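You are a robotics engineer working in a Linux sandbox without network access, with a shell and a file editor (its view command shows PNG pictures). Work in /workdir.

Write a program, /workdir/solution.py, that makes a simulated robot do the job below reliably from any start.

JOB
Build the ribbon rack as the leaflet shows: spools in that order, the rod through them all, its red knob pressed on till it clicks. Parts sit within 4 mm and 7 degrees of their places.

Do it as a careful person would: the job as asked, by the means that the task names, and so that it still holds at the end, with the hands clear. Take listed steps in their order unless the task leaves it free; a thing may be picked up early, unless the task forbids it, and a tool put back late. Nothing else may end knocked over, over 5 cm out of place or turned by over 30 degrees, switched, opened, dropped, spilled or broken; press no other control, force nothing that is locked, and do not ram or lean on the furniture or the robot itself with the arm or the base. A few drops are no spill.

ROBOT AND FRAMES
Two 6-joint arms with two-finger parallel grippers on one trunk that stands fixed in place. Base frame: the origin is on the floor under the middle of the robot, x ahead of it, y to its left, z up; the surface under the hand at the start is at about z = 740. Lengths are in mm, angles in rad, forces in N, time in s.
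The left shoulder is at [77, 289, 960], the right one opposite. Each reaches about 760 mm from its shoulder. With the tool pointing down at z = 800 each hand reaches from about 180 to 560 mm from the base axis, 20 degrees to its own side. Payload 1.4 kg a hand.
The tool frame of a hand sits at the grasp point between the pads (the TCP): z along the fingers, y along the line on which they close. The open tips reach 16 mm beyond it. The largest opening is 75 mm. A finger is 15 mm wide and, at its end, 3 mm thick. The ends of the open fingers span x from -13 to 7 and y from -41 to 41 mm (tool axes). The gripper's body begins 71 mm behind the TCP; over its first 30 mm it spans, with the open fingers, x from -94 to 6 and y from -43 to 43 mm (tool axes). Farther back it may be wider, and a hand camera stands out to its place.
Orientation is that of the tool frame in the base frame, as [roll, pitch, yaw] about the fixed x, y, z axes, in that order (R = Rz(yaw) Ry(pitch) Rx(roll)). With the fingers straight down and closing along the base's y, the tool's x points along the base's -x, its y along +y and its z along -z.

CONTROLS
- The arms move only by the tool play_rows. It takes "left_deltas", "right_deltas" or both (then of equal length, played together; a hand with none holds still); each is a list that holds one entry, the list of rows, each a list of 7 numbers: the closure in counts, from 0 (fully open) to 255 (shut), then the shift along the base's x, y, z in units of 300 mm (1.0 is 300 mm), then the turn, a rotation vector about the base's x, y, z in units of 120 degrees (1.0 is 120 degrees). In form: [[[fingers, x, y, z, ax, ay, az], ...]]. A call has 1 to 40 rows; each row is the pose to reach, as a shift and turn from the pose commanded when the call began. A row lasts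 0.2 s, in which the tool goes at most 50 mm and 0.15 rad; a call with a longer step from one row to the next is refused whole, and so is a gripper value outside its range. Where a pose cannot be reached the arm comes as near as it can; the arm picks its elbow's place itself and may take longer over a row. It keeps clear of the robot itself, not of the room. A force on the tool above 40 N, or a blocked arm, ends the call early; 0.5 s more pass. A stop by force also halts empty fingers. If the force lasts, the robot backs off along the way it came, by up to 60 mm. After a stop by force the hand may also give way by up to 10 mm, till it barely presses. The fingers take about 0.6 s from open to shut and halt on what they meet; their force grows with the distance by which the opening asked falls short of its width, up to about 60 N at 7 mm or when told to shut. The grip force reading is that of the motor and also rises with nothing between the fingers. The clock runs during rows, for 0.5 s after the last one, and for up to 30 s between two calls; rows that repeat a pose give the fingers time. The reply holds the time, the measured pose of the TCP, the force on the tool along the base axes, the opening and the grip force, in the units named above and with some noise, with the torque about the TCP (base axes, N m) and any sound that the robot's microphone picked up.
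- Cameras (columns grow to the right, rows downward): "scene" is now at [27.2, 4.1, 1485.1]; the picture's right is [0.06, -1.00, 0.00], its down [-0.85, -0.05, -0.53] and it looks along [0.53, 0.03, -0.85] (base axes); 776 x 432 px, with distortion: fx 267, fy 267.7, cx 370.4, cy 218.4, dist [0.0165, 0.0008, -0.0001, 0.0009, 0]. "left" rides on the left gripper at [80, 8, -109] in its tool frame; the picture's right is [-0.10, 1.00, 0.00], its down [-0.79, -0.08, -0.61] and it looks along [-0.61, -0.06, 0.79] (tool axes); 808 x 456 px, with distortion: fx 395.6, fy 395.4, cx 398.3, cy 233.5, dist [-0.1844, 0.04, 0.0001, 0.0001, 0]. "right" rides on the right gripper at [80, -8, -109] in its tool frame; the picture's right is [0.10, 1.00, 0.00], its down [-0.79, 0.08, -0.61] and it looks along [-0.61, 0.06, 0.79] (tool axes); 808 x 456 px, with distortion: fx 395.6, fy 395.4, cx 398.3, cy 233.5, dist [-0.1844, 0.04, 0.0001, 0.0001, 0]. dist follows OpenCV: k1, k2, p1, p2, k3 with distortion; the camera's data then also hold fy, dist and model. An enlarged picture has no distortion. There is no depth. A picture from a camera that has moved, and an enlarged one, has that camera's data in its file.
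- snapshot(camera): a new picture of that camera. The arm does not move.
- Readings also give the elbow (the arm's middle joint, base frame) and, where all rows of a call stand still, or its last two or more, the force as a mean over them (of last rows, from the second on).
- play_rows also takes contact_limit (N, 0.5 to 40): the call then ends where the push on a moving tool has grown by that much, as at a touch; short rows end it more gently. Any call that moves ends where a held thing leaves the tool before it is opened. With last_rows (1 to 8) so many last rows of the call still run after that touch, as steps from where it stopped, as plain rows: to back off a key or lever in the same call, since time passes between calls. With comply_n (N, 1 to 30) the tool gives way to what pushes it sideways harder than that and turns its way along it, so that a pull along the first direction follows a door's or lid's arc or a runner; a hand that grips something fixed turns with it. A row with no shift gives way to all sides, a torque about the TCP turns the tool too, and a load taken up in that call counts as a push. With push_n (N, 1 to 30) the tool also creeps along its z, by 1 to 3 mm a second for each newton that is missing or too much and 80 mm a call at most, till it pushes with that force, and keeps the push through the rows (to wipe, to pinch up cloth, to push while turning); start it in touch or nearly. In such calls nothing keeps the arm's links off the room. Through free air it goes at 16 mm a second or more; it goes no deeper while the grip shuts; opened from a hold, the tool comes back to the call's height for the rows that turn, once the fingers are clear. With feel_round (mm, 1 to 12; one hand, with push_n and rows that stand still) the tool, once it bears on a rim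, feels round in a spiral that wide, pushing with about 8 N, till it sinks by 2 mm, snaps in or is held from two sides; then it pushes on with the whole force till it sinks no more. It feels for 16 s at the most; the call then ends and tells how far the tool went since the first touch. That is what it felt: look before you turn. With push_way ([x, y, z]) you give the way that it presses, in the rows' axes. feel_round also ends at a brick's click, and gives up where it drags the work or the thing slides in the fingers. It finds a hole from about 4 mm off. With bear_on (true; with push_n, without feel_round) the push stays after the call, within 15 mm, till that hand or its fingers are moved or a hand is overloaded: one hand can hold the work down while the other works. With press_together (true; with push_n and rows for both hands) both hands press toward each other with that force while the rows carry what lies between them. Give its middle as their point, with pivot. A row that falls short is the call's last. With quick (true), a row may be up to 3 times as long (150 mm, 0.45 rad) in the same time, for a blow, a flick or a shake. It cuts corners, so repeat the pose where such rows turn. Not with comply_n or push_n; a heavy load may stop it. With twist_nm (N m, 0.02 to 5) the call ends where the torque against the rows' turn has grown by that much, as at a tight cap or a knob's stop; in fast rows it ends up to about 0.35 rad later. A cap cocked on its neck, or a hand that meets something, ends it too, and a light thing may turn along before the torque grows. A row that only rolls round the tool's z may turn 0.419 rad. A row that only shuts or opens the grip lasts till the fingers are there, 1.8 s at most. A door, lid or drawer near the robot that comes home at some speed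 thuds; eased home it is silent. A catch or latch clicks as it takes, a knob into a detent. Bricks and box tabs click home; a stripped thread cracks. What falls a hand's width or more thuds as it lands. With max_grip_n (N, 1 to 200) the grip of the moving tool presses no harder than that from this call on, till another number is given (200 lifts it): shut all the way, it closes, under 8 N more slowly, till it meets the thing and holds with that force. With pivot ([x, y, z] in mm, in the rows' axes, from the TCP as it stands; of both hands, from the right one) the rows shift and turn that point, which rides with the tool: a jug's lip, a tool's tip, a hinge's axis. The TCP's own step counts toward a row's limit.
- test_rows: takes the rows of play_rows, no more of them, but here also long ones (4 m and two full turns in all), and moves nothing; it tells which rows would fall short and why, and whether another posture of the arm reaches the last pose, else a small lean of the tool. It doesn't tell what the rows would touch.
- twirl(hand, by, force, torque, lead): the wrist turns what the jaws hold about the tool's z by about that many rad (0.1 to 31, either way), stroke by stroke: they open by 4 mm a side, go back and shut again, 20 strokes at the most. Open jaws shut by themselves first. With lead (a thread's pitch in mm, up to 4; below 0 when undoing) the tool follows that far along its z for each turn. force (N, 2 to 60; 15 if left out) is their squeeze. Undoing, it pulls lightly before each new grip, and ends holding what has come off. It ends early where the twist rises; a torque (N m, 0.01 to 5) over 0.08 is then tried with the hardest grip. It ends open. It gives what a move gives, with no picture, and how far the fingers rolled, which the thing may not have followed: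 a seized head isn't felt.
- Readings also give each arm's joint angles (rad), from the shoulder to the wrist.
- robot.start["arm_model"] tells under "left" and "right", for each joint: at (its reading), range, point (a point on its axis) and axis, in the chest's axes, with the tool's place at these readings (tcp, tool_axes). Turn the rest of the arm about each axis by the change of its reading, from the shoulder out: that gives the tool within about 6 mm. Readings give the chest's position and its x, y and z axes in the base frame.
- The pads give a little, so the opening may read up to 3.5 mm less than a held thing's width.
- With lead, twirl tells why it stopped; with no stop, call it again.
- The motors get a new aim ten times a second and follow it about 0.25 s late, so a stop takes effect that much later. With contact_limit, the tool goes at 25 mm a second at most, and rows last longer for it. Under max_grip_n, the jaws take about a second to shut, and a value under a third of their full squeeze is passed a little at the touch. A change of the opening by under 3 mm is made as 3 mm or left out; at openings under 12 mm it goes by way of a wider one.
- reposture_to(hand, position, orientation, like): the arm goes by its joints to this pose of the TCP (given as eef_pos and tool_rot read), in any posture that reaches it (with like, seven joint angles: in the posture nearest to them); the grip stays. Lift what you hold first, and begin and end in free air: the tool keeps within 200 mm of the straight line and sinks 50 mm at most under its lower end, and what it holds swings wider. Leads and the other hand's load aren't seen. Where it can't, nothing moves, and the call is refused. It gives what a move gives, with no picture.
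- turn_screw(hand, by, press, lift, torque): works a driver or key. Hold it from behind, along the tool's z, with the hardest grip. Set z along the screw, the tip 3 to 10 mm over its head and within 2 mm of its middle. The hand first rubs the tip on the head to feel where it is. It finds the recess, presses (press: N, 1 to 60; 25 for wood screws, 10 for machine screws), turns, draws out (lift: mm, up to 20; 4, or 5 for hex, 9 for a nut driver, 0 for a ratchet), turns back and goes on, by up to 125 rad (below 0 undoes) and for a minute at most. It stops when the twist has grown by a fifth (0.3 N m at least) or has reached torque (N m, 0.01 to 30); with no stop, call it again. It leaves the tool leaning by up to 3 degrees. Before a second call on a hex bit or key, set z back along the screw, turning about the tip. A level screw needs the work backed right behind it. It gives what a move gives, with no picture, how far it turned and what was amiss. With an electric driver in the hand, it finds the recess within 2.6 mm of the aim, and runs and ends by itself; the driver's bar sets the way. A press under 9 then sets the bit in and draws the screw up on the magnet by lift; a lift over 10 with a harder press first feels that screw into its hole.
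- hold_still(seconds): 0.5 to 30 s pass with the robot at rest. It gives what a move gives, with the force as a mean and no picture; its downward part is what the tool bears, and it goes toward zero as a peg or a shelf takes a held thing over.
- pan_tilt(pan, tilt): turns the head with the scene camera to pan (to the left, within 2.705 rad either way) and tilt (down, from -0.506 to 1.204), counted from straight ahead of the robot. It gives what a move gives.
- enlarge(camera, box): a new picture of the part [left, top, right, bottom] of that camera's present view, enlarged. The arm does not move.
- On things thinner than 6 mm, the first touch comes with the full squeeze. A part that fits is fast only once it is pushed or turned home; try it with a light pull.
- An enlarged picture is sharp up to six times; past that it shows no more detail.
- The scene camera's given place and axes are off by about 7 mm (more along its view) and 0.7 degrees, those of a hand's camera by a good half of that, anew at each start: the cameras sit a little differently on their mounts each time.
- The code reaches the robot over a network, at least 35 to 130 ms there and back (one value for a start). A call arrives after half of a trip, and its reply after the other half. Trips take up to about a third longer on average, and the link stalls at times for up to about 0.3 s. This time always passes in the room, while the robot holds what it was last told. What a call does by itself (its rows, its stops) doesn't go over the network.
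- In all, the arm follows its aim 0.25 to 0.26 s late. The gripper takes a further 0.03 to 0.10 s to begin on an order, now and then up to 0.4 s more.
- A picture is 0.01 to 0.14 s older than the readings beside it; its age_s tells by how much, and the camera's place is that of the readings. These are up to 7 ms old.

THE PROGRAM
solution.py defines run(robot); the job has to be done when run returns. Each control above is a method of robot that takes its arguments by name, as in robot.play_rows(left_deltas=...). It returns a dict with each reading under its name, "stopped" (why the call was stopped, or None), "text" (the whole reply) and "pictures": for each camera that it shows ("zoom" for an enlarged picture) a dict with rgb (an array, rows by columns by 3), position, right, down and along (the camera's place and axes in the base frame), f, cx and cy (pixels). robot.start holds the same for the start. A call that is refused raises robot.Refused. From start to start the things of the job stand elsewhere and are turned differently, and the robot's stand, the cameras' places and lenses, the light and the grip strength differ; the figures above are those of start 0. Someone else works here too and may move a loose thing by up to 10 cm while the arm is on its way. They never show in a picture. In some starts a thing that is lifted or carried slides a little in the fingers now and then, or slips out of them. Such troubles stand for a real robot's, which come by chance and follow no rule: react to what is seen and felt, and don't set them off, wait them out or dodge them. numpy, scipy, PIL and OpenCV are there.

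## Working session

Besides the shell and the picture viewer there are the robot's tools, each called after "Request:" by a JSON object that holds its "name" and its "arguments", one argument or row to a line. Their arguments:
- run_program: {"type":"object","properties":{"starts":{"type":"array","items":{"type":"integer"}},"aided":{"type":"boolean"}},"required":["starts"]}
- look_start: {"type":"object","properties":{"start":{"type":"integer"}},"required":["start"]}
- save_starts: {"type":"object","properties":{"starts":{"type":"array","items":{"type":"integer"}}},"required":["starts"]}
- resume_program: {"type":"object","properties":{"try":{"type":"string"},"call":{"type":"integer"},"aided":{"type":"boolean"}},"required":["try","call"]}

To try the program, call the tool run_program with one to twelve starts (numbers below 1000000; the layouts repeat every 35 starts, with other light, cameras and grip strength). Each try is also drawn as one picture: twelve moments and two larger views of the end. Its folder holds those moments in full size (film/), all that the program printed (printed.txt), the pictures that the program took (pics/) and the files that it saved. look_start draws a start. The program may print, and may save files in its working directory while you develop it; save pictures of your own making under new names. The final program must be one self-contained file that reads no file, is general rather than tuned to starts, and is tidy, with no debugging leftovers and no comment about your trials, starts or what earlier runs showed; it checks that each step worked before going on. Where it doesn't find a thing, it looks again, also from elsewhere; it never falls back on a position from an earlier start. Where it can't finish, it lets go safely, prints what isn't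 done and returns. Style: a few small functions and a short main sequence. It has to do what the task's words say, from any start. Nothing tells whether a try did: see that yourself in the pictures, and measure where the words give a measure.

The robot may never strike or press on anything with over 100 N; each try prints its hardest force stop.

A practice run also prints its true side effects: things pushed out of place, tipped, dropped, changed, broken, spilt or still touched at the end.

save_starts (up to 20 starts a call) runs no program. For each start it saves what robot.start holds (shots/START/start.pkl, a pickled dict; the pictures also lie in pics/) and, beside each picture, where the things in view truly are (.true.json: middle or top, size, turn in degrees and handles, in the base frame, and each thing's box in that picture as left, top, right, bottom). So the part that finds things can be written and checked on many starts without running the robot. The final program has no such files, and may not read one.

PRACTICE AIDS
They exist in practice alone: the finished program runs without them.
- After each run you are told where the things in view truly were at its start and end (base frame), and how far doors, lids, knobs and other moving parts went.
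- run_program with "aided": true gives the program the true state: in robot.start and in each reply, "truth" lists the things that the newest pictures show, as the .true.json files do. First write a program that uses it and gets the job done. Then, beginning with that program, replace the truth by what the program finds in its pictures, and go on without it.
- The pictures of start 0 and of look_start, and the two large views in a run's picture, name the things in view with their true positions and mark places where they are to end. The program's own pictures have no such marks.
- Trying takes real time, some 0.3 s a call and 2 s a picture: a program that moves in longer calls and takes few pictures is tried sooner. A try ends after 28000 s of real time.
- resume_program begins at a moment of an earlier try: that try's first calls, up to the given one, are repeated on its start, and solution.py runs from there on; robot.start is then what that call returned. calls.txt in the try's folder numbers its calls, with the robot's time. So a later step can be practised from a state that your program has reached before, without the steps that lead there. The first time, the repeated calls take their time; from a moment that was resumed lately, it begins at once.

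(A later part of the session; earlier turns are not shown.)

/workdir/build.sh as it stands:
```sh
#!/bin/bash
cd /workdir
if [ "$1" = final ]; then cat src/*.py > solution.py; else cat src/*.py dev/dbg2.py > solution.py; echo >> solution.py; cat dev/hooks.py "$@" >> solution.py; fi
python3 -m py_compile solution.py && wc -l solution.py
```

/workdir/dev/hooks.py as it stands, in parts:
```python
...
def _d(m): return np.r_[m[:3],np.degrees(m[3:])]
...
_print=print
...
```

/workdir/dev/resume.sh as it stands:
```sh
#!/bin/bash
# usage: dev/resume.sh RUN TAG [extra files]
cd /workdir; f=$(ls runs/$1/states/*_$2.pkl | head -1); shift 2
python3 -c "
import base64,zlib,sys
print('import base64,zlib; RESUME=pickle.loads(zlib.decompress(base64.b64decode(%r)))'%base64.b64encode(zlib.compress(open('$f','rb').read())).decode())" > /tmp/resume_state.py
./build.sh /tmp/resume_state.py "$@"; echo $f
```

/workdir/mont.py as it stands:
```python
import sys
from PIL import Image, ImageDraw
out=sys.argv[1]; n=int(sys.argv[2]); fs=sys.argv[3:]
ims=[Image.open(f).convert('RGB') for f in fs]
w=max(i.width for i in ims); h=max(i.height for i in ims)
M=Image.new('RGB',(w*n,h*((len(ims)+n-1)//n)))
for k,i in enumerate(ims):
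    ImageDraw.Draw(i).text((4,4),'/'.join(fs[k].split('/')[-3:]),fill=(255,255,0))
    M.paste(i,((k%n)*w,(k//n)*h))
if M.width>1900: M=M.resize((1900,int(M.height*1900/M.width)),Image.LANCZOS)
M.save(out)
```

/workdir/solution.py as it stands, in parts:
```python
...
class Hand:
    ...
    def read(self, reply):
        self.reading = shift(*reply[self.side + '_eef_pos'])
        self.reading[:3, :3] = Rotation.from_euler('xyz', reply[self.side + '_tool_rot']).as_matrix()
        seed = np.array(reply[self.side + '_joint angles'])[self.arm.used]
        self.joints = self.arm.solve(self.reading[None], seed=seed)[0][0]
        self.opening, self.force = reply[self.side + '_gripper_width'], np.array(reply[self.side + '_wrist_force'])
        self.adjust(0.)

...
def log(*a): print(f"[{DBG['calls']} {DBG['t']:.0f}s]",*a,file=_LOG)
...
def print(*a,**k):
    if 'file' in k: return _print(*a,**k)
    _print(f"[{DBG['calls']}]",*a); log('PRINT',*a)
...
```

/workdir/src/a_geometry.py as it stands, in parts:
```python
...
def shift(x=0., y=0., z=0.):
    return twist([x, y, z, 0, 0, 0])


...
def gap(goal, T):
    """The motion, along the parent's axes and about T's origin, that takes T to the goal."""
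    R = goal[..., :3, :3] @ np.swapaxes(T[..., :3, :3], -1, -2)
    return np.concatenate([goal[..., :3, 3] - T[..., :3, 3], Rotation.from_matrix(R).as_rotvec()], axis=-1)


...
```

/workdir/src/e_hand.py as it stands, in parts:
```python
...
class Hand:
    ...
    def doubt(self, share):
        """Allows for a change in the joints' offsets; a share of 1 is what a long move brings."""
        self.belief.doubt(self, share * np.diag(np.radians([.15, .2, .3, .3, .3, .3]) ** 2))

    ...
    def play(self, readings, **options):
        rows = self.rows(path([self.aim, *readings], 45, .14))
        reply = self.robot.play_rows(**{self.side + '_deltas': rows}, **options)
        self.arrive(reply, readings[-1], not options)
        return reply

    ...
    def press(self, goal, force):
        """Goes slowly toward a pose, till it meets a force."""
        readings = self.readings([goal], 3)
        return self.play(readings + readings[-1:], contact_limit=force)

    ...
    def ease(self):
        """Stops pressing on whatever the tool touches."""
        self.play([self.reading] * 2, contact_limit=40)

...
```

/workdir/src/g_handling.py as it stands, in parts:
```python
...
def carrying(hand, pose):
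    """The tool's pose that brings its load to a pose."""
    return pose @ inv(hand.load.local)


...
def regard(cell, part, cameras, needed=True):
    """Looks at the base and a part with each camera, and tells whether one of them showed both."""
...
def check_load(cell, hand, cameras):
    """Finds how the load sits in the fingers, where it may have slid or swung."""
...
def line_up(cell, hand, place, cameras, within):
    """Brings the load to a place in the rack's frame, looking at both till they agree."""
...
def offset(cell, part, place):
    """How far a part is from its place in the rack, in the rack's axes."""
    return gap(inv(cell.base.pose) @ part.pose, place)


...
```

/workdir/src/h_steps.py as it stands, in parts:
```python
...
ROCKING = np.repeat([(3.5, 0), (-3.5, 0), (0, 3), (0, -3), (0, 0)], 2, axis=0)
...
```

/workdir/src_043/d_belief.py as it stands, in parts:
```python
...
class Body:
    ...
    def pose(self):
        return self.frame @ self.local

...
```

```bash
cd /workdir && awk '/>> fit_end -1/{f=1} f' runs/045_start44/log.txt | grep -v tint | head -70 | cut -c1-170; echo; grep -h FORCE runs/045*/log.txt | cut -c1-120 | head -30
```

```text
[115 122s] >> fit_end -1
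[116 127s]   = choose ('right', 'end', 1.48, 'z', array([ 6.,  1., -8.]), 'yaw', 8, 'to', array([398.8, 128.8, 788.2]), array([ 3., -9., -0.]))
[116 127s] >> fetch right end  36
[120 132s]  look 55 right end ok 0.81 0.24 [-1.6 -1.3  5.3  0.8  0.2 -0.6] chi 5
[122 134s]  look 56 right end ok 0.68 0.67 [-0.  -1.2 -1.6  0.1  0.5 -0. ] chi 2
[124 136s]  look 57 right end ok 0.69 -0.30 [ 1.1  1.  -1.1  0.2  0.6  0.1] chi 4
[126 137s]  look 58 right end ok 0.69 -0.52 [ 0.3 -0.2 -0.2  0.   0.3 -0.1] chi 1
[128 140s]    grip right 7.4
[132 149s]  look 59 left end ok 0.83 0.20 [-3.3  1.9 -3.8 -2.   1.7  0.5] chi 2
[133 149s]  look 60 right end ok 0.70 0.56 [ 1.1  0.5  0.   1.1  0.3 -0.2] chi 4
[134 149s]  look 61 left base ok 0.85 0.47 [-0.8 -0.2 -0.7  0.3 -0.2 -0.5] chi 3
[135 149s]  look 62 left end ok 0.84 0.84 [-0.1  0.1  0.1 -0.2 -0.1  0.1] chi 0
[136 149s]  look 63 right base ok 0.72 0.28 [ 0.6 -1.9  1.2 -0.8 -0.4  0.4] chi 17
[137 149s]  look 64 right end ok 0.68 0.68 [-0.  -0.   0.1  0.3  0.1 -0.1] chi 3
[138 153s]   = offset ('end', array([ 1.2, -0.8, -1.3, -0.5, -0.1,  0. ]))
[139 154s]   = offset ('end', array([-0.2, -0.1, -1. , -0.2,  0.1, -0.1]))
[140 154s]  look 65 left base ok 0.85 0.85 [ 0.1  0.3  0.1  0.  -0.  -0. ] chi 2
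[141 154s]  look 66 left end ok 0.81 0.60 [ 0.2  0.2 -0.4 -0.2 -0.1  0.1] chi 2
[142 154s]  look 67 right base ok 0.79 0.42 [ 0.2 -0.2 -0.  -0.2 -0.1 -0. ] chi 1
[143 154s]  look 68 right end ok 0.66 0.66 [-0.   0.   0.   0.3  0.1  0. ] chi 2
[143 154s]   = offset ('end', array([-0.4,  0. , -1.2, -0.2,  0.1,  0. ]))
[144 159s]    call {'contact_limit': 32} F [[-7.6, -3.3, 21.7]]
[144 159s]   = offset ('end', array([-0.4,  0.9,  6.3,  0.7, -0.5,  0.3]))
[145 162s]    call {'contact_limit': 40} F [[-10.4, -6.7, 20.3]]
[145 162s]   = offset ('end', array([-0.1,  2.8,  6. ,  1.2, -0.6,  0.4]))
[146 164s]    call {'contact_limit': 40} F [[-10.0, -6.2, 19.9]]
[146 164s]   = offset ('end', array([-0.7,  5.6,  5.8,  1.9, -0.7,  0.3]))
[147 167s]    call {'contact_limit': 40} F [[-5.4, -5.2, 10.6]]
[147 167s]   = offset ('end', array([-1.3,  6.8, -1.8,  1.9, -0.1, -0. ]))
[148 168s]    call {'contact_limit': 40} F [[-0.4, 1.2, 3.3]]
[149 168s]  look 69 left end ok 0.83 0.53 [-1.9 -0.7  1.7 -2.8  7.4  0.1] chi 8
[149 168s]    SLID end [ 0.8 -0.  -2.1  0.1  7.9 -0.1]
[150 168s]  look 70 right end ok 0.71 0.71 [-0.4 -0.  -0.6  0.2  0.3 -0.2] chi 1
[151 168s]  look 71 left base FAIL 0.58 0.58 [ 1.   0.9 -0.  -0.1  0.  -0.4] chi 114
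[152 168s]  look 72 left end ok 0.89 0.89 [-0.   0.1  0.1 -0.  -0.   0.1] chi 0
[153 168s]  look 73 right base ok 0.77 0.42 [ 0.5  1.   0.7 -0.  -0.1 -0.4] chi 17
[154 168s]  look 74 right end ok 0.69 0.69 [-0.1 -0.  -0.1  0.1  0.  -0. ] chi 1
[154 168s]   = offset ('end', array([-0.5,  5.7,  1.9, -5.7, -0.1,  0.1]))
[154 168s] PRINT Trouble: the end did not go into its slot.
[154 168s] >> get_clear
[155 172s]    call {'contact_limit': 40} F [[0.2, 0.2, 0.1]]
[156 173s]    call {'contact_limit': 40} F [[-1.7, -1.5, -0.3]]
[160 183s]  look 75 head base FAIL 0.15 0.15 [ 32.  -46.3   0.9  -0.    0.2  -1. ] chi 4
[161 183s]  look 76 head base FAIL 0.06 0.06 [47.3 37.3  0.1 -0.  -0.1 -0.8] chi 4
[162 183s]  look 77 head base FAIL 0.07 0.07 [ 59.9  61.5   0.   -0.    0.  -17.9] chi 11
[163 183s]  look 78 head red spool ok 0.74 0.74 [ -5.6 -11.8  -3.4   0.5  -0.    4.4] chi 1
[164 183s]  look 79 head yellow spool ok 0.79 0.79 [ -3.5 -16.1  -5.6   0.3  -0.    4.3] chi 2
[165 183s]  look 80 head teal spool ok 0.79 0.79 [ -4.8 -15.   -5.6   0.4  -0.    4.3] chi 2
[166 183s]  look 81 head purple spool ok 0.78 0.78 [ -4.2 -12.3  -4.    0.4  -0.    4.4] chi 1
[167 183s]  look 82 head rod ok 0.77 0.77 [  2.5 -12.5   1.   -0.1  -0.   -0.6] chi 0
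[168 183s]  look 83 head knob ok 0.78 0.62 [ 5.8 -3.5 -2.9  0.4  0.5  0. ] chi 0
[169 192s]    SOUND heard thud, thud, thud
[172 195s]  look 84 head base FAIL 0.16 0.15 [ 32.  -45.9   0.8  -0.    0.2   3.1] chi 5
[173 195s]  look 85 head base FAIL 0.07 0.06 [ 18.  -46.3   0.2  -0.   -0.1   2.1] chi 3
[174 195s]  look 86 head base FAIL 0.07 0.07 [ 47.9  62.6   0.2  -0.   -0.  -22.3] chi 12
[174 195s] PRINT Trouble: not to be seen: base.
[174 195s] >> get_clear
[175 201s]    call {'contact_limit': 40} F [[0.2, 0.2, -0.7]]
[176 202s]    call {'contact_limit': 40} F [[-0.5, 0.0, -0.5]]
[180 207s]  look 87 head base FAIL 0.16 0.16 [ 32.1 -45.4   1.1  -0.    0.2  -1. ] chi 5
[181 207s]  look 88 head base FAIL 0.06 0.06 [ 18.  -46.    0.2  -0.   -0.1   2.1] chi 3
[182 207s]  look 89 head base FAIL 0.08 0.07 [ 76.5  61.    0.   -0.    0.  -22.4] chi 16
[183 207s]  look 90 head red spool ok 0.74 0.74 [ -5.9 -12.   -2.6   0.5  -0.   -9.1] chi 1
[184 207s]  look 91 head yellow spool ok 0.80 0.80 [ -3.7 -16.4  -5.    0.4  -0.    4.4] chi 1
[185 207s]  look 92 head teal spool ok 0.79 0.79 [ -5.  -15.   -5.5   0.4  -0.    4.3] chi 2
[186 207s]  look 93 head purple spool ok 0.77 0.77 [ -4.  -12.2  -4.    0.4  -0.    4.4] chi 1
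[187 207s]  look 94 head rod ok 0.77 0.77 [  9.5 -11.2   1.   -0.1  -0.    4.4] chi 0
[188 207s]  look 95 head knob ok 0.78 0.63 [ 6.  -3.6 -2.9  0.5  0.5 -0. ] chi 0
[192 219s]  look 96 head base FAIL 0.15 0.15 [ 32.1 -46.1   0.8  -0.    0.2   3.1] chi 5
[193 219s]  look 97 head base FAIL 0.06 0.06 [48.2 43.3  0.1 -0.  -0.   2.9] chi 5

[315 369s]    FORCE left [-6.2  0.5 -0.7] [ 0.3 -0.4 -0.7  0.1  0.1  0.3]
[150 172s]    FORCE right [-3.3 -5.5 -1. ] [ 0.4 -0.1 -0.7 -0.1 -0.   0.1]
```

```bash
cd /workdir/runs/045_start44/looks && python3 /workdir/mont.py /tmp/m.png 2 066.jpg 067.jpg 071.jpg 072.jpg 073.jpg ../overview159.png; ls ..; cd /workdir; grep -h -A1 "contact_limit': 32" runs/045*/log.txt runs/043*/log.txt runs/038*/log.txt | grep -v "^--" | paste - - | sed -E 's/call \{[^}]*\}//; s/\[[0-9]+ [0-9]+s\]//g; s/= offset..end., array//' | cut -c1-100
```

```text
calls.txt
film
film.png
log.txt
looks
overview159.png
overview171.png
overview179.png
overview191.png
overview199.png
overview211.png
overview219.png
overview231.png
overview36.png
overview7.png
pics
printed.txt
solution.py
states
     F [[-2.6, -0.8, 11.8]]	   = offset ('end', array([ 1.5, -0.4, -2.2,  0.2,  0. , -0. ]))
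     F [[-0.9, 0.2, 9.9]]	   = offset ('end', array([ 0.6, -0.6, -1.8, -0. , -0.2,  0.2]))
     F [[-0.6, -0.2, 12.1]]	   = offset ('end', array([-0.1, -0.3, -2.4, -0.3,  0.1,  0.3]))
     F [[-1.1, -1.5, 8.7]]	   = offset ('end', array([ 0.8,  0.7, -2.1,  0.2, -0.2,  0. ]))
     F [[-1.6, -0.6, 9.1]]	   = offset ('end', array([ 0.2, -0.4, -2.1,  0.1, -0.1,  0.1]))
     F [[-7.6, -3.3, 21.7]]	   = offset ('end', array([-0.4,  0.9,  6.3,  0.7, -0.5,  0.3]))
     F [[-2.2, -2.7, 12.5]]	   = offset ('end', array([ 1.1, -0.3, -2.2, -0.1, -0.1,  0. ]))
     F [[1.0, 0.1, 11.2]]	   = offset ('end', array([ 0.4, -0.3, -1.5, -0.2, -0.2,  0.1]))
     F [[0.6, 1.6, 9.7]]	   = offset ('end', array([ 1.6, -0. , -1.6,  0.1, -0.2,  0. ]))
     F [[-2.2, -2.9, 7.7]]	   = offset ('end', array([ 0.4,  0.8, -1.4,  0.4, -0.6, -0.1]))
     F [[1.1, 0.1, 11.5]]	   = offset ('end', array([-0.3, -0.3, -1.8, -0.1, -0.2, -0.1]))
     F [[-2.3, -3.1, 7.0]]	   = offset ('end', array([ 0.5, -0.1, -1.6,  0.1, -0.1,  0.1]))
     F [[-0.4, 0.3, 13.0]]	   = offset ('end', array([ 0.3, -0.9, -1.8, -0.1, -0.2,  0.2]))
     F [[-6.3, -4.6, 23.8]]	   = offset ('end', array([ 1.4,  0.5,  6.4,  0.5, -0.8,  0.4]))
     F [[-2.7, -2.2, 18.6]]	   = offset ('end', array([ 0.7, -0.5, -2.2,  0.1, -0.1,  0.1]))
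     F [[-1.3, -1.9, 8.8]]	   = offset ('end', array([ 0.4, -1. , -1.8,  0. ,  0.2,  0.2]))
     F [[-2.2, -1.9, 9.0]]	   = offset ('end', array([-0.3, -0.5, -2.1, -0.2, -0. ,  0.4]))
     F [[0.4, 1.8, 8.6]]	   = offset ('end', array([ 0.1, -0.5, -1.5,  0.5, -0.1, -0.1]))
     F [[-0.2, 0.3, 3.7]]	   = offset ('end', array([ 2. ,  0.1,  2.7,  0.1, -0.6,  0.1]))
     F [[0.1, 1.5, 9.6]]	   = offset ('end', array([ 1.1,  0. , -1.2,  0. , -0.1, -0.3]))
     F [[0.3, -0.1, 14.7]]	   = offset ('end', array([ 1.3, -0.2, -1.8,  0. , -0.1, -0.2]))
     F [[-1.2, -0.4, 9.4]]	   = offset ('end', array([ 1. , -0.1, -1.5, -0.1,  0.1,  0.1]))
     F [[1.7, 0.3, 12.5]]	   = offset ('end', array([ 1.1, -0.9, -1.8,  0.3,  0.1, -0. ]))
     F [[-4.0, -2.3, 12.7]]	   = offset ('end', array([-0. , -0.3, -2. ,  0.1, -0.3,  0.4]))
     F [[0.2, 1.4, 14.5]]	   = offset ('end', array([ 0.8, -0.4, -1.7, -0.1, -0.1, -0.2]))
     F [[-1.6, -0.9, 11.5]]	   = offset ('end', array([ 0.8, -0.4, -1.5,  0.3, -0.1,  0. ]))
     F [[-0.5, -1.0, 15.2]]	   = offset ('end', array([ 0.3,  2.1, -0.8,  0.6,  0.1, -0.1]))
     F [[-4.0, -1.9, 21.2]]	   = offset ('end', array([ 0. ,  1.2,  1.3,  0.4, -0.2, -0.1]))
     F [[-5.0, -1.6, 19.2]]	   = offset ('end', array([ 0.3,  0.9,  2.2,  0. , -0.4, -0.1]))
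     F [[-4.5, -2.9, 19.8]]	   = offset ('end', array([ 0.5, -0.5,  6. , -0.1,  0.1,  0.2]))
     F [[-3.9, -3.7, 8.4]]	   = offset ('end', array([ 1.3,  0.8, -1.9,  0.3, -0.6, -0. ]))
     F [[-0.1, 1.4, 15.3]]	   = offset ('end', array([-0.1, -0.6, -2. , -0.3, -0.2,  0.2]))
     F [[-0.2, -0.1, 12.5]]	   = offset ('end', array([ 0.3, -1.2, -2. ,  0. ,  0.1, -0.1]))
     F [[-0.5, -1.2, 14.8]]	   = offset ('end', array([-0.4, -0.1, -1.7, -0.1, -0.1,  0. ]))
     F [[-1.2, -2.0, 9.7]]	   = offset ('end', array([-0.1, -0.3, -1.6, -0.3, -0.3, -0. ]))
     F [[0.5, 0.6, 1.5]]	   = offset ('end', array([ 0.5, -0.2,  4.2, -0.1, -0.3,  0. ]))
     F [[-0.1, 0.5, 10.4]]	   = offset ('end', array([ 1.2,  0.6, -1.8, -0.2, -0.1, -0.2]))
     F [[0.8, 2.5, 11.9]]	   = offset ('end', array([ 2.2, -0.2, -1.4,  0.2,  0.2, -0.3]))
     F [[-1.1, -1.2, 9.6]]	   = offset ('end', array([ 0.5,  0.2, -1.1,  0.1, -0.3, -0.1]))
     F [[-2.1, -0.6, 11.8]]	   = offset ('end', array([ 0. , -0. , -1.6, -0. , -0.1, -0.1]))
     F [[-1.6, -1.4, 8.9]]	   = offset ('end', array([ 1.3,  0.6, -1.6,  0.3, -0.4, -0.3]))
     F [[-9.7, -2.9, 27.3]]	   = offset ('end', array([ 1.1, -0.4,  5.7,  0.6, -0.4,  0.4]))
     F [[0.0, 0.8, 8.3]]	   = offset ('end', array([ 0.7,  0.5, -1. ,  0.4, -0.3, -0. ]))
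     F [[-8.4, -3.2, 27.5]]	   = offset ('end', array([ 0.1, -1.5,  3.3, -0.2, -0.5,  0.6]))
     F [[-6.2, -1.7, 22.8]]	   = offset ('end', array([ 1.7,  0.7,  6.7,  0.5, -0.6,  0.3]))
     F [[-3.6, -2.3, 23.3]]	   = offset ('end', array([ 0.7, -0.6,  6.3, -0.1, -0.1,  0.1]))
     F [[0.8, 1.4, 7.4]]	   = offset ('end', array([ 0.3, -0.3, -1. ,  0.1,  0.2,  0.2]))
     F [[0.6, 0.2, 12.6]]	   = offset ('end', array([ 0.5, -0.4, -1.7, -0.1, -0.1,  0.1]))
     F [[-7.8, -3.8, 23.7]]	   = offset ('end', array([ 0.6, -0.3,  6.2,  0.4, -0.4,  0.2]))
     F [[-0.7, -0.8, 17.0]]	   = offset ('end', array([ 0.2, -0.7, -1.9,  0.1, -0.1,  0.3]))
     F [[-0.3, -0.3, 11.3]]	   = offset ('end', array([ 1.4, -0.3, -2.4, -0.2, -0.1,  0. ]))
     F [[-1.1, 0.3, 13.3]]	   = offset ('end', array([ 1.1, -0.8, -2.4,  0. , -0.1, -0.2]))
     F [[-0.9, 0.9, 12.0]]	   = offset ('end', array([ 0.8,  0.1, -1.4,  0.1, -0.2,  0. ]))
     F [[-0.7, -0.8, 15.7]]	   = offset ('end', array([-0.3, -0.8, -1.9, -0. , -0.2,  0. ]))
     F [[-3.3, -2.0, 24.0]]	   = offset ('end', array([ 0.5,  0.1,  6.4,  0.5, -0.7,  0.5]))
     F [[-8.4, -4.7, 23.9]]	   = offset ('end', array([ 0.8, -0.3,  6.3,  0.3, -0.1,  0.2]))
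     F [[-0.7, 1.2, 11.0]]	   = offset ('end', array([ 0.5,  0.1, -1.3,  0.6, -0.6,  0.1]))
     F [[-10.5, -2.8, 29.5]]	   = offset ('end', array([ 0.8, -1.5,  3.2, -0.1, -0.8,  0.2]))
     F [[-7.5, -2.3, 24.0]]	   = offset ('end', array([ 1.5,  0.6,  6.4,  0.5, -0.9,  0.5]))
     F [[-2.3, 0.1, 13.5]]	   = offset ('end', array([-0.3, -0.7, -1.7, -0.1, -0.2, -0. ]))
     F [[-8.2, -4.7, 25.4]]	   = offset ('end', array([-0. , -0.4,  5.7,  0.4, -0.6,  0.7]))
     F [[-4.2, -1.4, 13.3]]	   = offset ('end', array([ 0.4, -0.1, -1.9, -0.1, -0.3, -0.1]))
     F [[-1.0, -0.8, 6.9]]	   = offset ('end', array([ 1.6,  1.3, -1.1,  0.3, -0.4, -0.2]))
     F [[0.2, 1.4, 13.9]]	   = offset ('end', array([-0.5, -0.4, -1.9, -0.1, -0. , -0.2]))
     F [[-7.1, -6.1, 20.3]]	   = offset ('end', array([ 1.5,  0.9,  6.1,  0.5, -0.6,  0.4]))
```

View /tmp/m.png

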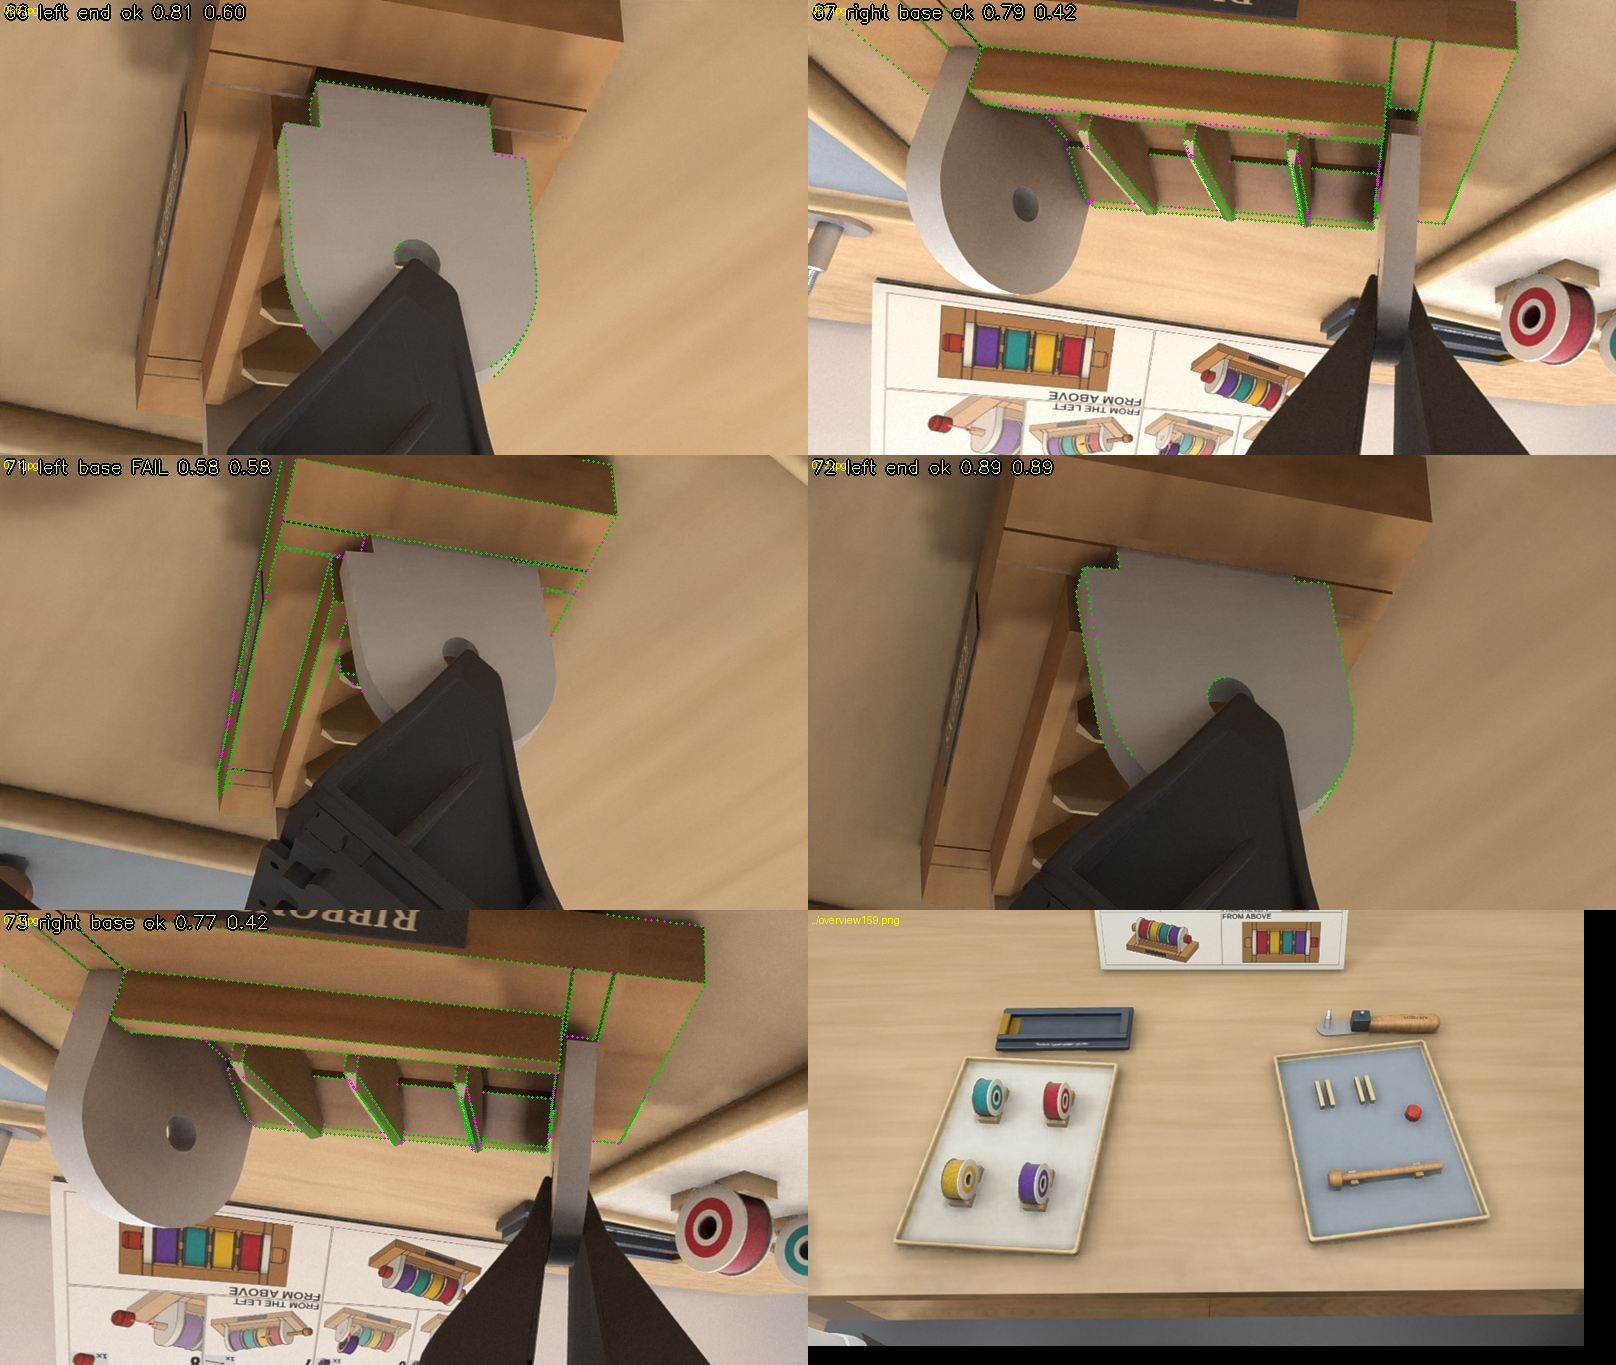

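```bash
cd /workdir && cat > /tmp/t3.py <<'E'
import re,glob,numpy as np
np.set_printoptions(precision=1,suppress=True,linewidth=170)
rows=[]
arr=lambda l:np.array([float(x) for x in re.findall(r'-?\d+\.?\d*',l[l.index('array'):])])
for f in sorted(glob.glob('runs/0[34]*/log.txt')):
    L=open(f).read().split('\n'); side=None
    for i,l in enumerate(L):
        m=re.search(r'>> fit_end (-?1)',l)
        if m: side=int(m.group(1))
        if "contact_limit': 32" in l and 'offset' in L[i-1] and 'offset' in L[i+1] and '043_start43' not in f:
            a,b=arr(L[i-1]),arr(L[i+1]); n=0
            while 'offset' in L[i+3+2*n] and "40}" in L[i+2+2*n]: n+=1
            fin=[arr(x) for x in L[i+2:i+30] if "offset ('end'" in x][n]
            rows.append((b[2]>1,side,f[5:16],a,b,n,fin))
for c in (0,1):
  for s in (1,-1):
    R=[r for r in rows if r[0]==c and r[1]==s]
    print('caught',c,'side',s,len(R),'before',np.mean([r[3] for r in R],0),np.std([r[3] for r in R],0),'final',np.mean([r[6] for r in R],0),np.std([r[6] for r in R],0))
for r in rows:
    if r[0]: print(r[1],r[2],r[3],r[4],r[5],r[6])
E
python3 /tmp/t3.py; grep -l feel_round runs/*/solution.py | head
```

```text
caught 0 side 1 27 before [-0.   0.  -0.  -0.1 -0.1  0. ] [0.3 0.5 0.7 0.1 0.1 0.2] final [ 0.1  0.2 -0.4 -0.1  0.2  0.1] [0.2 0.3 0.2 0.1 0.2 0.2]
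caught 0 side -1 26 before [ 0.   0.1 -0.1 -0.  -0.1  0. ] [0.4 0.4 0.7 0.2 0.1 0.2] final [-0.1  0.3 -0.   0.   0.1  0.2] [0.3 0.3 0.2 0.1 0.3 0.2]
caught 1 side 1 7 before [ 0.   0.2  0.1 -0.1 -0.   0. ] [0.3 0.3 0.4 0.1 0.1 0.2] final [-0.2  0.6  0.  -0.3  0.   0.4] [0.4 0.4 0.3 0.4 0.3 0.3]
caught 1 side -1 9 before [-0.2  0.3 -0.2  0.1  0.  -0.1] [0.2 0.4 1.2 0.2 0.1 0.2] final [-0.6  1.2  0.2 -0.9 -0.5  0.2] [0.3 1.6 0.6 1.7 0.3 0.3]
-1 037_start15 [-0.3 -0.5 -1.2 -0.  -0.  -0.1] [ 0.5  0.5  6.2  0.3 -0.4  0.4] 1 [-0.1  0.9  0.  -0.3 -0.3  0.4]
-1 038_start35 [-0.2  0.3 -0.8 -0.1  0.1 -0.1] [ 0.5  0.1  6.4  0.5 -0.7  0.5] 1 [-0.6  0.2  0.  -0.1 -0.7  0.4]
1 038_start36 [ 0.3  0.4  0.  -0.1 -0.2  0. ] [ 0.8 -0.3  6.3  0.3 -0.1  0.2] 1 [ 0.3  1.1  0.5  0.3  0.4 -0. ]
1 038_start37 [ 0.1  0.5  0.2 -0.2 -0.1 -0.2] [ 0.8 -1.5  3.2 -0.1 -0.8  0.2] 1 [-0.8  0.7 -0.3 -0.7 -0.4  0.7]
-1 038_start37 [ 0.1  0.4  1.1  0.3 -0.2  0.1] [ 1.5  0.6  6.4  0.5 -0.9  0.5] 1 [-0.9  0.5 -0.1 -0.4 -0.7  0.7]
-1 038_start39 [-0.4  0.4  0.9  0.2 -0.2 -0.1] [-0.  -0.4  5.7  0.4 -0.6  0.7] 1 [-1.1  1.  -0.1 -0.5 -0.8  0.4]
-1 038_start41 [-0.2  0.1  0.7  0.2  0.1  0.1] [ 1.5  0.9  6.1  0.5 -0.6  0.4] 1 [-0.6  0.8 -0.  -0.7 -0.6  0.5]
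1 043_start44 [-0.1  0.  -0.3 -0.2  0.1  0.3] [ 0.5 -0.5  6.  -0.1  0.1  0.2] 1 [ 0.3  0.4  0.5  0.   0.4 -0.1]
1 043_start50 [ 0.4  0.5 -0.4 -0.1 -0.1 -0.2] [ 1.1 -0.4  5.7  0.6 -0.4  0.4] 1 [-0.6  0.7 -0.3 -0.7  0.1  0.8]
1 043_start51 [-0.4 -0.4  0.6 -0.1  0.2  0.3] [ 0.1 -1.5  3.3 -0.2 -0.5  0.6] 1 [-0.8  0.5  0.1 -0.4 -0.2  0.5]
-1 043_start51 [-0.1  0.3 -1.4  0.  -0.  -0.4] [ 1.7  0.7  6.7  0.5 -0.6  0.3] 1 [-0.6  0.4  0.3  0.2 -0.6 -0.1]
1 043_start52 [-0.1  0.1  0.6  0.  -0.  -0. ] [ 0.7 -0.6  6.3 -0.1 -0.1  0.1] 1 [-0.1 -0.2 -0.3 -0.  -0.   0.4]
-1 043_start53 [-0.   0.7 -1.5 -0.1  0.1 -0.5] [ 0.6 -0.3  6.2  0.4 -0.4  0.2] 1 [-0.2  1.   0.  -0.2  0.  -0.3]
-1 045_start44 [-0.4  0.  -1.2 -0.2  0.1  0. ] [-0.4  0.9  6.3  0.7 -0.5  0.3] 3 [-0.5  5.7  1.9 -5.7 -0.1  0.1]
-1 045_start53 [-0.5  1.1  1.8  0.3  0.3  0.2] [ 1.4  0.5  6.4  0.5 -0.8  0.4] 1 [-0.4  0.6 -0.2  0.  -0.4  0. ]
1 045_start56 [-0.1  0.1 -0.1  0.2 -0.   0. ] [ 2.   0.1  2.7  0.1 -0.6  0.1] 1 [ 0.   0.9 -0.1 -0.5 -0.3  0.3]
```

```bash
cd /workdir && ls runs/045_start44/states && cat > /tmp/x.py <<'E'
def press_home(cell, hand, place):
    cams=[cell.left,hand]
    def at(*d): return carrying(hand, cell.base.pose @ shift(*d) @ place)
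    for mode in ('rock','feel'):
      for dx,dy in ((-1.5,0),(0,2.5),(0,-2.5),(-1.5,2.5),(-2,-2.5),(1.2,0)):
        line_up(cell,hand,shift(dx,dy,16)@place,cams,(.5,.8,1.5))
        o0=offset(cell,hand.load,place)[:3]
        if mode=='rock':
            hand.press(at(dx,dy,3),40); out=[(offset(cell,hand.load,place)[:3],hand.force)]
            for k in range(3):
                if out[-1][0][2]<7: break
                hand.play([shift(*cell.base.pose[:3, :3] @ (x, y, 0)) @ hand.aim for x, y in ROCKING], contact_limit=40)
                out.append((offset(cell,hand.load,place)[:3],hand.force))
        else:
            hand.press(at(dx,dy,11),40)
            r=hand.play([hand.aim]*2,push_n=10,feel_round=4,push_way=[0,0,-1]); out=[(offset(cell,hand.load,place)[:3],hand.force)]
            _print([l for l in r['text'].split('\n') if ': [' not in l[:30] and len(l)>34 and 'truth' not in l], r['time'])
            hand.aim=hand.reading
        hand.ease(); b=cell.base.pose.copy(); cell.base.doubt((3,3,0,0,0,2))
        check_load(cell,hand,cams); regard(cell,hand.load,cams)
        _print(mode,dx,dy,o0,*[f'{a}{f}' for a,f in out],'seen',_d(offset(cell,hand.load,place)),'base',_d(gap(cell.base.pose,b))[[0,1,5]])
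        hand.press(shift(z=20)@hand.pose,40); f=hand.force; b=cell.base.pose.copy(); cell.base.doubt((3,3,2,1,1,2))
        check_load(cell,hand,cams); regard(cell,hand.load,cams); _print('   out',f,_d(gap(cell.base.pose,b)))
    raise SystemExit
_run2=run
def run(robot):
    try: _run2(robot)
    except SystemExit: pass
E
dev/resume.sh 045_start44 fit_end-1 /tmp/x.py
```

```text
000_get_ready.pkl
006_survey.pkl
017_study_base.pkl
035_set_base.pkl
058_fit_end1.pkl
115_fit_end-1.pkl
234_empty_hands.pkl
1596 solution.py
runs/045_start44/states/115_fit_end-1.pkl
```

Request:
{"name": "resume_program", "arguments": {
  "try": "045_start44",
  "call": 115,
  "aided": true
}}

```text
start 44: the program ran to its end; ended at 816 s after 801 calls; force stops 0; side effects: none; picture: runs/046_start44/film.png
truly, at the start (base frame, mm): ribbon rack base middle [437.0, 91.0, 759.0], turned -8.0 degrees; red ribbon spool middle [485.0, 273.0, 773.0], turned -4.0 degrees; yellow ribbon spool middle [362.0, 382.0, 773.0], turned -4.0 degrees; teal ribbon spool middle [492.0, 373.0, 773.0], turned -4.0 degrees; purple ribbon spool middle [355.0, 282.0, 773.0], turned -4.0 degrees; white rack end middle [505.0, -115.0, 781.0], turned -83.0 degrees; white rack end middle [512.0, -174.0, 781.0], turned -83.0 degrees; wooden ribbon rod middle [373.0, -187.0, 760.0], turned -80.0 degrees; red end knob middle [470.0, -240.0, 754.0], turned -83.0 degrees; ribbon spool tray middle [423.0, 327.0, 749.0], turned -94.0 degrees; ribbon rod tray middle [442.0, -178.0, 748.0], turned -83.0 degrees
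truly, at the end (base frame, mm): ribbon rack base middle [499.0, -232.0, 779.0], turned -83.0 degrees; red ribbon spool middle [485.0, 273.0, 773.0], turned -4.0 degrees; yellow ribbon spool middle [362.0, 382.0, 773.0], turned -4.0 degrees; teal ribbon spool middle [492.0, 373.0, 773.0], turned -4.0 degrees; purple ribbon spool middle [355.0, 282.0, 773.0], turned -4.0 degrees; white rack end middle [508.0, -291.0, 799.0], turned -83.0 degrees; white rack end middle [501.0, -175.0, 806.0], turned -83.0 degrees; wooden ribbon rod middle [373.0, -187.0, 760.0], turned -89.0 degrees; red end knob middle [471.0, -240.0, 755.0], turned -83.0 degrees; ribbon spool tray middle [423.0, 327.0, 749.0], turned -94.0 degrees; ribbon rod tray middle [442.0, -178.0, 748.0], turned -83.0 degrees
.8  2.3  0.2 -0.5] base [ 0.   0.2 -0. ]
   out [ 0.2 -0.2 -0.7] [ 0.  -0.1 -0.1  0.   0.   0. ]
rock 0 -2.5 [ 0.3 -3.2 14.9] [ 0.6 -0.4  6.5][0.4 0.2 0.7] seen [-0.1 -0.1  8.3  0.1  0.2  0. ] base [-0.1  0.1  0. ]
   out [-0.7 -1.2 -1.3] [ 0.2 -0.3 -0.2 -0.   0.  -0. ]
rock -1.5 2.5 [-1.4  2.6 15.7] [-2.2  3.9  9.8][-2.5 -1.8  8.3] [-2.7  7.  10.3][-1.9 -2.9  6. ] [-2.9  8.1 10.3][-2.1 -2.9  3.8] [-3.1  8.6 10.3][-2.3 -2.1  6.4] seen [-3.3  9.3 12.5  0.9  0.4  0.1] base [ 0.   0.1 -0. ]
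   out [ 0.5  0.5 -1.4] [ 0.  -0.1 -0.1  0.   0.   0. ]
rock -2 -2.5 [-1.6 -2.8 15.6] [-1.4 -0.7 10.4][-2.4 -3.3  8. ] [-2.6  2.7 10.8][-0.9 -2.1  3.7] [-2.9  4.  10.5][-0.8 -3.3  5.7] [-3.1  4.3 10.7][-1.1 -2.2  5.2] seen [-4.7  4.2 12.2  0.9  0.9  0.7] base [-0.1  0.3 -0. ]
   out [-0.6  0.6 -0.8] [ 0.1 -0.3 -0.2 -0.   0.  -0. ]
rock 1.2 0 [ 1.6  0.5 17. ] [1.3 0.8 9. ][-5.6 -4.1  9.4] [1.3 0.8 8.6][-6.  -4.7  8.6] [0.6 1.  5.2][-0.4  0.   1. ] seen [ 0.1  0.6  4.8 -0.5  0.1  0.2] base [ 0.2  0.3 -0.2]
   out [ 0.8 -0.1 -1.9] [-0.  -0.2 -0.1  0.  -0.   0. ]
["right joints allow a turn about the tool's z of: [1.396, -2.618]", 'the right tool went since the first touch: [-0.4, 0.8, -10.6]', 'stopped in row 2 (right hand): it sank and bears again, or is held from two sides; the commanded pose is now the measured one'] 716.9
feel -1.5 0 [-1.2  0.8 15.4] [ 1.1  1.9 -0.7][-0.8 -1.6  2.9] seen [-0.9  0.5  0.  -0.4 -1.1  0.2] base [-0.   0.3 -0. ]
   out [ 1.   0.4 -0.3] [-0.3 -0.4  0.2 -0.1 -0.1  0.3]
["right joints allow a turn about the tool's z of: [1.396, -2.618]", 'the right tool went since the first touch: [-0.4, -1.9, -11.4]', 'stopped in row 2 (right hand): it sank and bears again, or is held from two sides; the commanded pose is now the measured one'] 749.2
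feel 0 2.5 [-0.3  2.4 16.2] [0.3 1.7 0.4][-0.9 -1.8  3.8] seen [ 0.7 -1.6  1.1  2.7  1.4  0.4] base [ 2.1  0.8 -1.1]
   out [ 0.9  0.1 -1. ] [-0.6 -0.7 -0.1 -0.1 -0.   0.5]
["right joints allow a turn about the tool's z of: [1.396, -2.618]", 'the right tool went since the first touch: [-0.2, -0.3, -0.8]'] 780.5
feel 0 -2.5 [-0.4 -2.8 15.2] [-3.5 -2.6 -3.4][ 0.9 -2.4  9.1] seen [ 0.1 -0.6  0.6  1.1  0.7 -0.9] base [-0.5  0.5 -0.3]
   out [ 1.   1.  -1.7] [-14.1  -7.5   0.9  -0.    0.3   1.3]
[903] Trouble: the right arm did not get through.
[907] Trouble: the right arm did not get through.
[907] Not done: second end, spool 1, spool 2, spool 3, spool 4, rod, knob, last look.
[915] VERDICT BAD KeyError('red end knob')
```

```bash
cd /workdir && head -5 runs/046_start44/printed.txt | cut -c1-260; tail -150 runs/046_start44/log.txt | grep -v tint | grep -E "call|SOUND|offset|base|PRINT|STOP|SHORT" | awk '/push_n/{n++} n>=0' | head -5 >/dev/null; awk '/push_n/{n++} n>=3' runs/046_start44/log.txt | grep -v tint | head -40 | cut -c1-170; grep -c SOUND runs/046_start44/log.txt; grep -h SOUND runs/045*/log.txt | sed -E 's/\[[0-9]+ [0-9]+s\]//' | sort | uniq -c
```

```text
rock -1.5 0 [-1.7  0.1 16.2] [0.9 0.9 8.4][-2.9 -3.6  7.8] [-0.1  0.3  2.7][-1.4 -2.  -0.3] seen [-0.1  0.1  2.3  0.2  0.1  0.1] base [0.3 0.2 0.1]
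   out [-1.  0. -1.] [ 0.  -0.2 -0.2 -0.  -0.   0.1]
rock 0 2.5 [ 0.2  3.  15.9] [-0.4  4.9  9.9][-1.4 -2.   5.6] [-0.6  7.3 10.2][-2.  -2.1  4. ] [-1.1  8.  10.3][-1.8 -2.7  3.7] [-1.   8.5 10.4][-2.4 -2.4  3.7] seen [-1.2  9.1 11.9  1.4  0.4 -0. ] base [ 0.2  0.3 -0. ]
   out [ 0.2 -0.1 -1.1] [ 0.1 -0.1  0.1 -0.  -0.   0. ]
rock 0 -2.5 [ 0.4 -3.1 14.8] [ 0.7 -2.5  9.8][-2.1 -1.7  9.2] [ 0.1 -1.4  4.7][-1.3 -1.5 -1.8] seen [-0.1  0.2  5.4 -0.5  0.1 -0.4] base [-1.1 -0.2  0.5]
[888 780s]    call {'push_n': 10, 'feel_round': 4, 'push_way': [0, 0, -1]} F [[0.9, -2.4, 9.1]]
[888 780s]   = offset ('end', array([-3.5, -2.6, -3.4,  5.5,  0.5, -1.3]))
[889 781s]    call {'contact_limit': 40} F [[0.4, -3.3, 9.1]]
[890 781s]  look 502 left end ok 0.80 -0.05 [ 2.3 -1.2  4.7 -1.6  3.9 -0.4] chi 11
[890 781s]    SLID end [-1.9 -0.2 -1.7  0.2  4.5 -0.1]
[891 781s]  look 503 right end ok 0.68 0.67 [-0.   0.1 -0.1  0.4  0.2  0.5] chi 2
[892 781s]  look 504 left base ok 0.87 0.46 [-0.1  0.4  0.   0.1  0.  -0.2] chi 0
[893 781s]  look 505 left end ok 0.89 0.89 [ 0.2 -0.2 -0.2 -0.1  0.1 -0.1] chi 0
[894 781s]  look 506 right base ok 0.70 0.34 [-2.2  0.2 -1.7 -0.   0.1 -0.1] chi 35
[895 781s]  look 507 right end ok 0.68 0.68 [-0.  -0.1 -0.2 -0.  -0.1  0.1] chi 1
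[895 781s]   = offset ('end', array([ 0.1, -0.6,  0.6,  1.1,  0.7, -0.9]))
[896 786s]    call {'contact_limit': 40} F [[1.0, 1.0, -1.7]]
[897 786s]  look 508 left end ok 0.89 0.09 [-1.4 -0.1 -3.6 -0.2  0.7  0.3] chi 5
[897 786s]    SLID end [ 2.3  0.1  1.3 -0.2  0.6 -0.1]
[898 786s]  look 509 right end ok 0.68 0.68 [ 0.2  0.   0.3 -0.1 -0.1  0. ] chi 0
[899 786s]  look 510 left base ok 0.80 0.29 [-14.3  -7.2   0.3   0.2   0.5   1.4] chi 29
[900 786s]  look 511 left end ok 0.94 0.94 [-0.1  0.  -0.  -0.   0.   0. ] chi 0
[901 786s]  look 512 right base ok 0.75 0.54 [ 0.8 -0.5  1.6 -0.3 -0.4 -0. ] chi 23
[902 786s]  look 513 right end ok 0.65 0.65 [-0.1  0.   0.   0.   0.  -0. ] chi 0
[903 789s]    SHORT right [ 9.7  5.7 15.5  1.4 -2.8 -1.3] right joints allow a turn about the tool's z of: [1.396, -2.618]
[903 789s] PRINT Trouble: the right arm did not get through.
[903 789s] >> get_clear
[904 790s]    call {'contact_limit': 40} F [[0.8, 0.5, 1.1]]
[905 791s]    call {'contact_limit': 40} F [[1.9, 1.0, 2.7]]
[907 798s]    SHORT right [ 8.9  4.1 13.  -0.2 -3.9 -0.3] right joints allow a turn about the tool's z of: [1.396, -2.793]
[907 798s] PRINT Trouble: the right arm did not get through.
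[907 798s] PRINT Not done: second end, spool 1, spool 2, spool 3, spool 4, rod, knob, last look.
[907 798s] >> empty_hands
[907 798s] >> get_clear
[908 799s]    call {'contact_limit': 40} F [[-0.5, -0.8, -0.5]]
[909 800s]    call {'contact_limit': 40} F [[0.8, 0.0, -1.8]]
[910 804s]    SHORT right [-0.4  4.1  4.5 -0.2 -0.3 -0.7] right joints allow a turn about the tool's z of: [2.443, -1.745]
[911 808s]    FORCE right [-3.3 -0.4  7.5] [ 7.7 -0.1 -1.8 -0.1 -1.7 -0.1]
[911 808s]    SHORT right [ 7.7 -0.1 -1.8 -0.1 -1.7 -0.1] right joints allow a turn about the tool's z of: [1.92, -2.269]
[912 809s]    STOP play_rows stopped in row 3 (right hand): the force on the tool changed by as much as was asked; the commanded pose now lies on the row's line, as far a
[912 809s]    call {'contact_limit': 8} F [[0.2, 0.8, 4.6]]
[915 816s] PRINT VERDICT BAD KeyError('red end knob')
[915 816s] offsets left [ 1.3 -0.7  0.5  1.3  1.5 -0.4]
[915 816s] offsets right [-0.9  0.8 -0.1  2.7 -0.1 -4. ]
0
     11     SOUND heard snap
      1     SOUND heard thud, thud, thud
```

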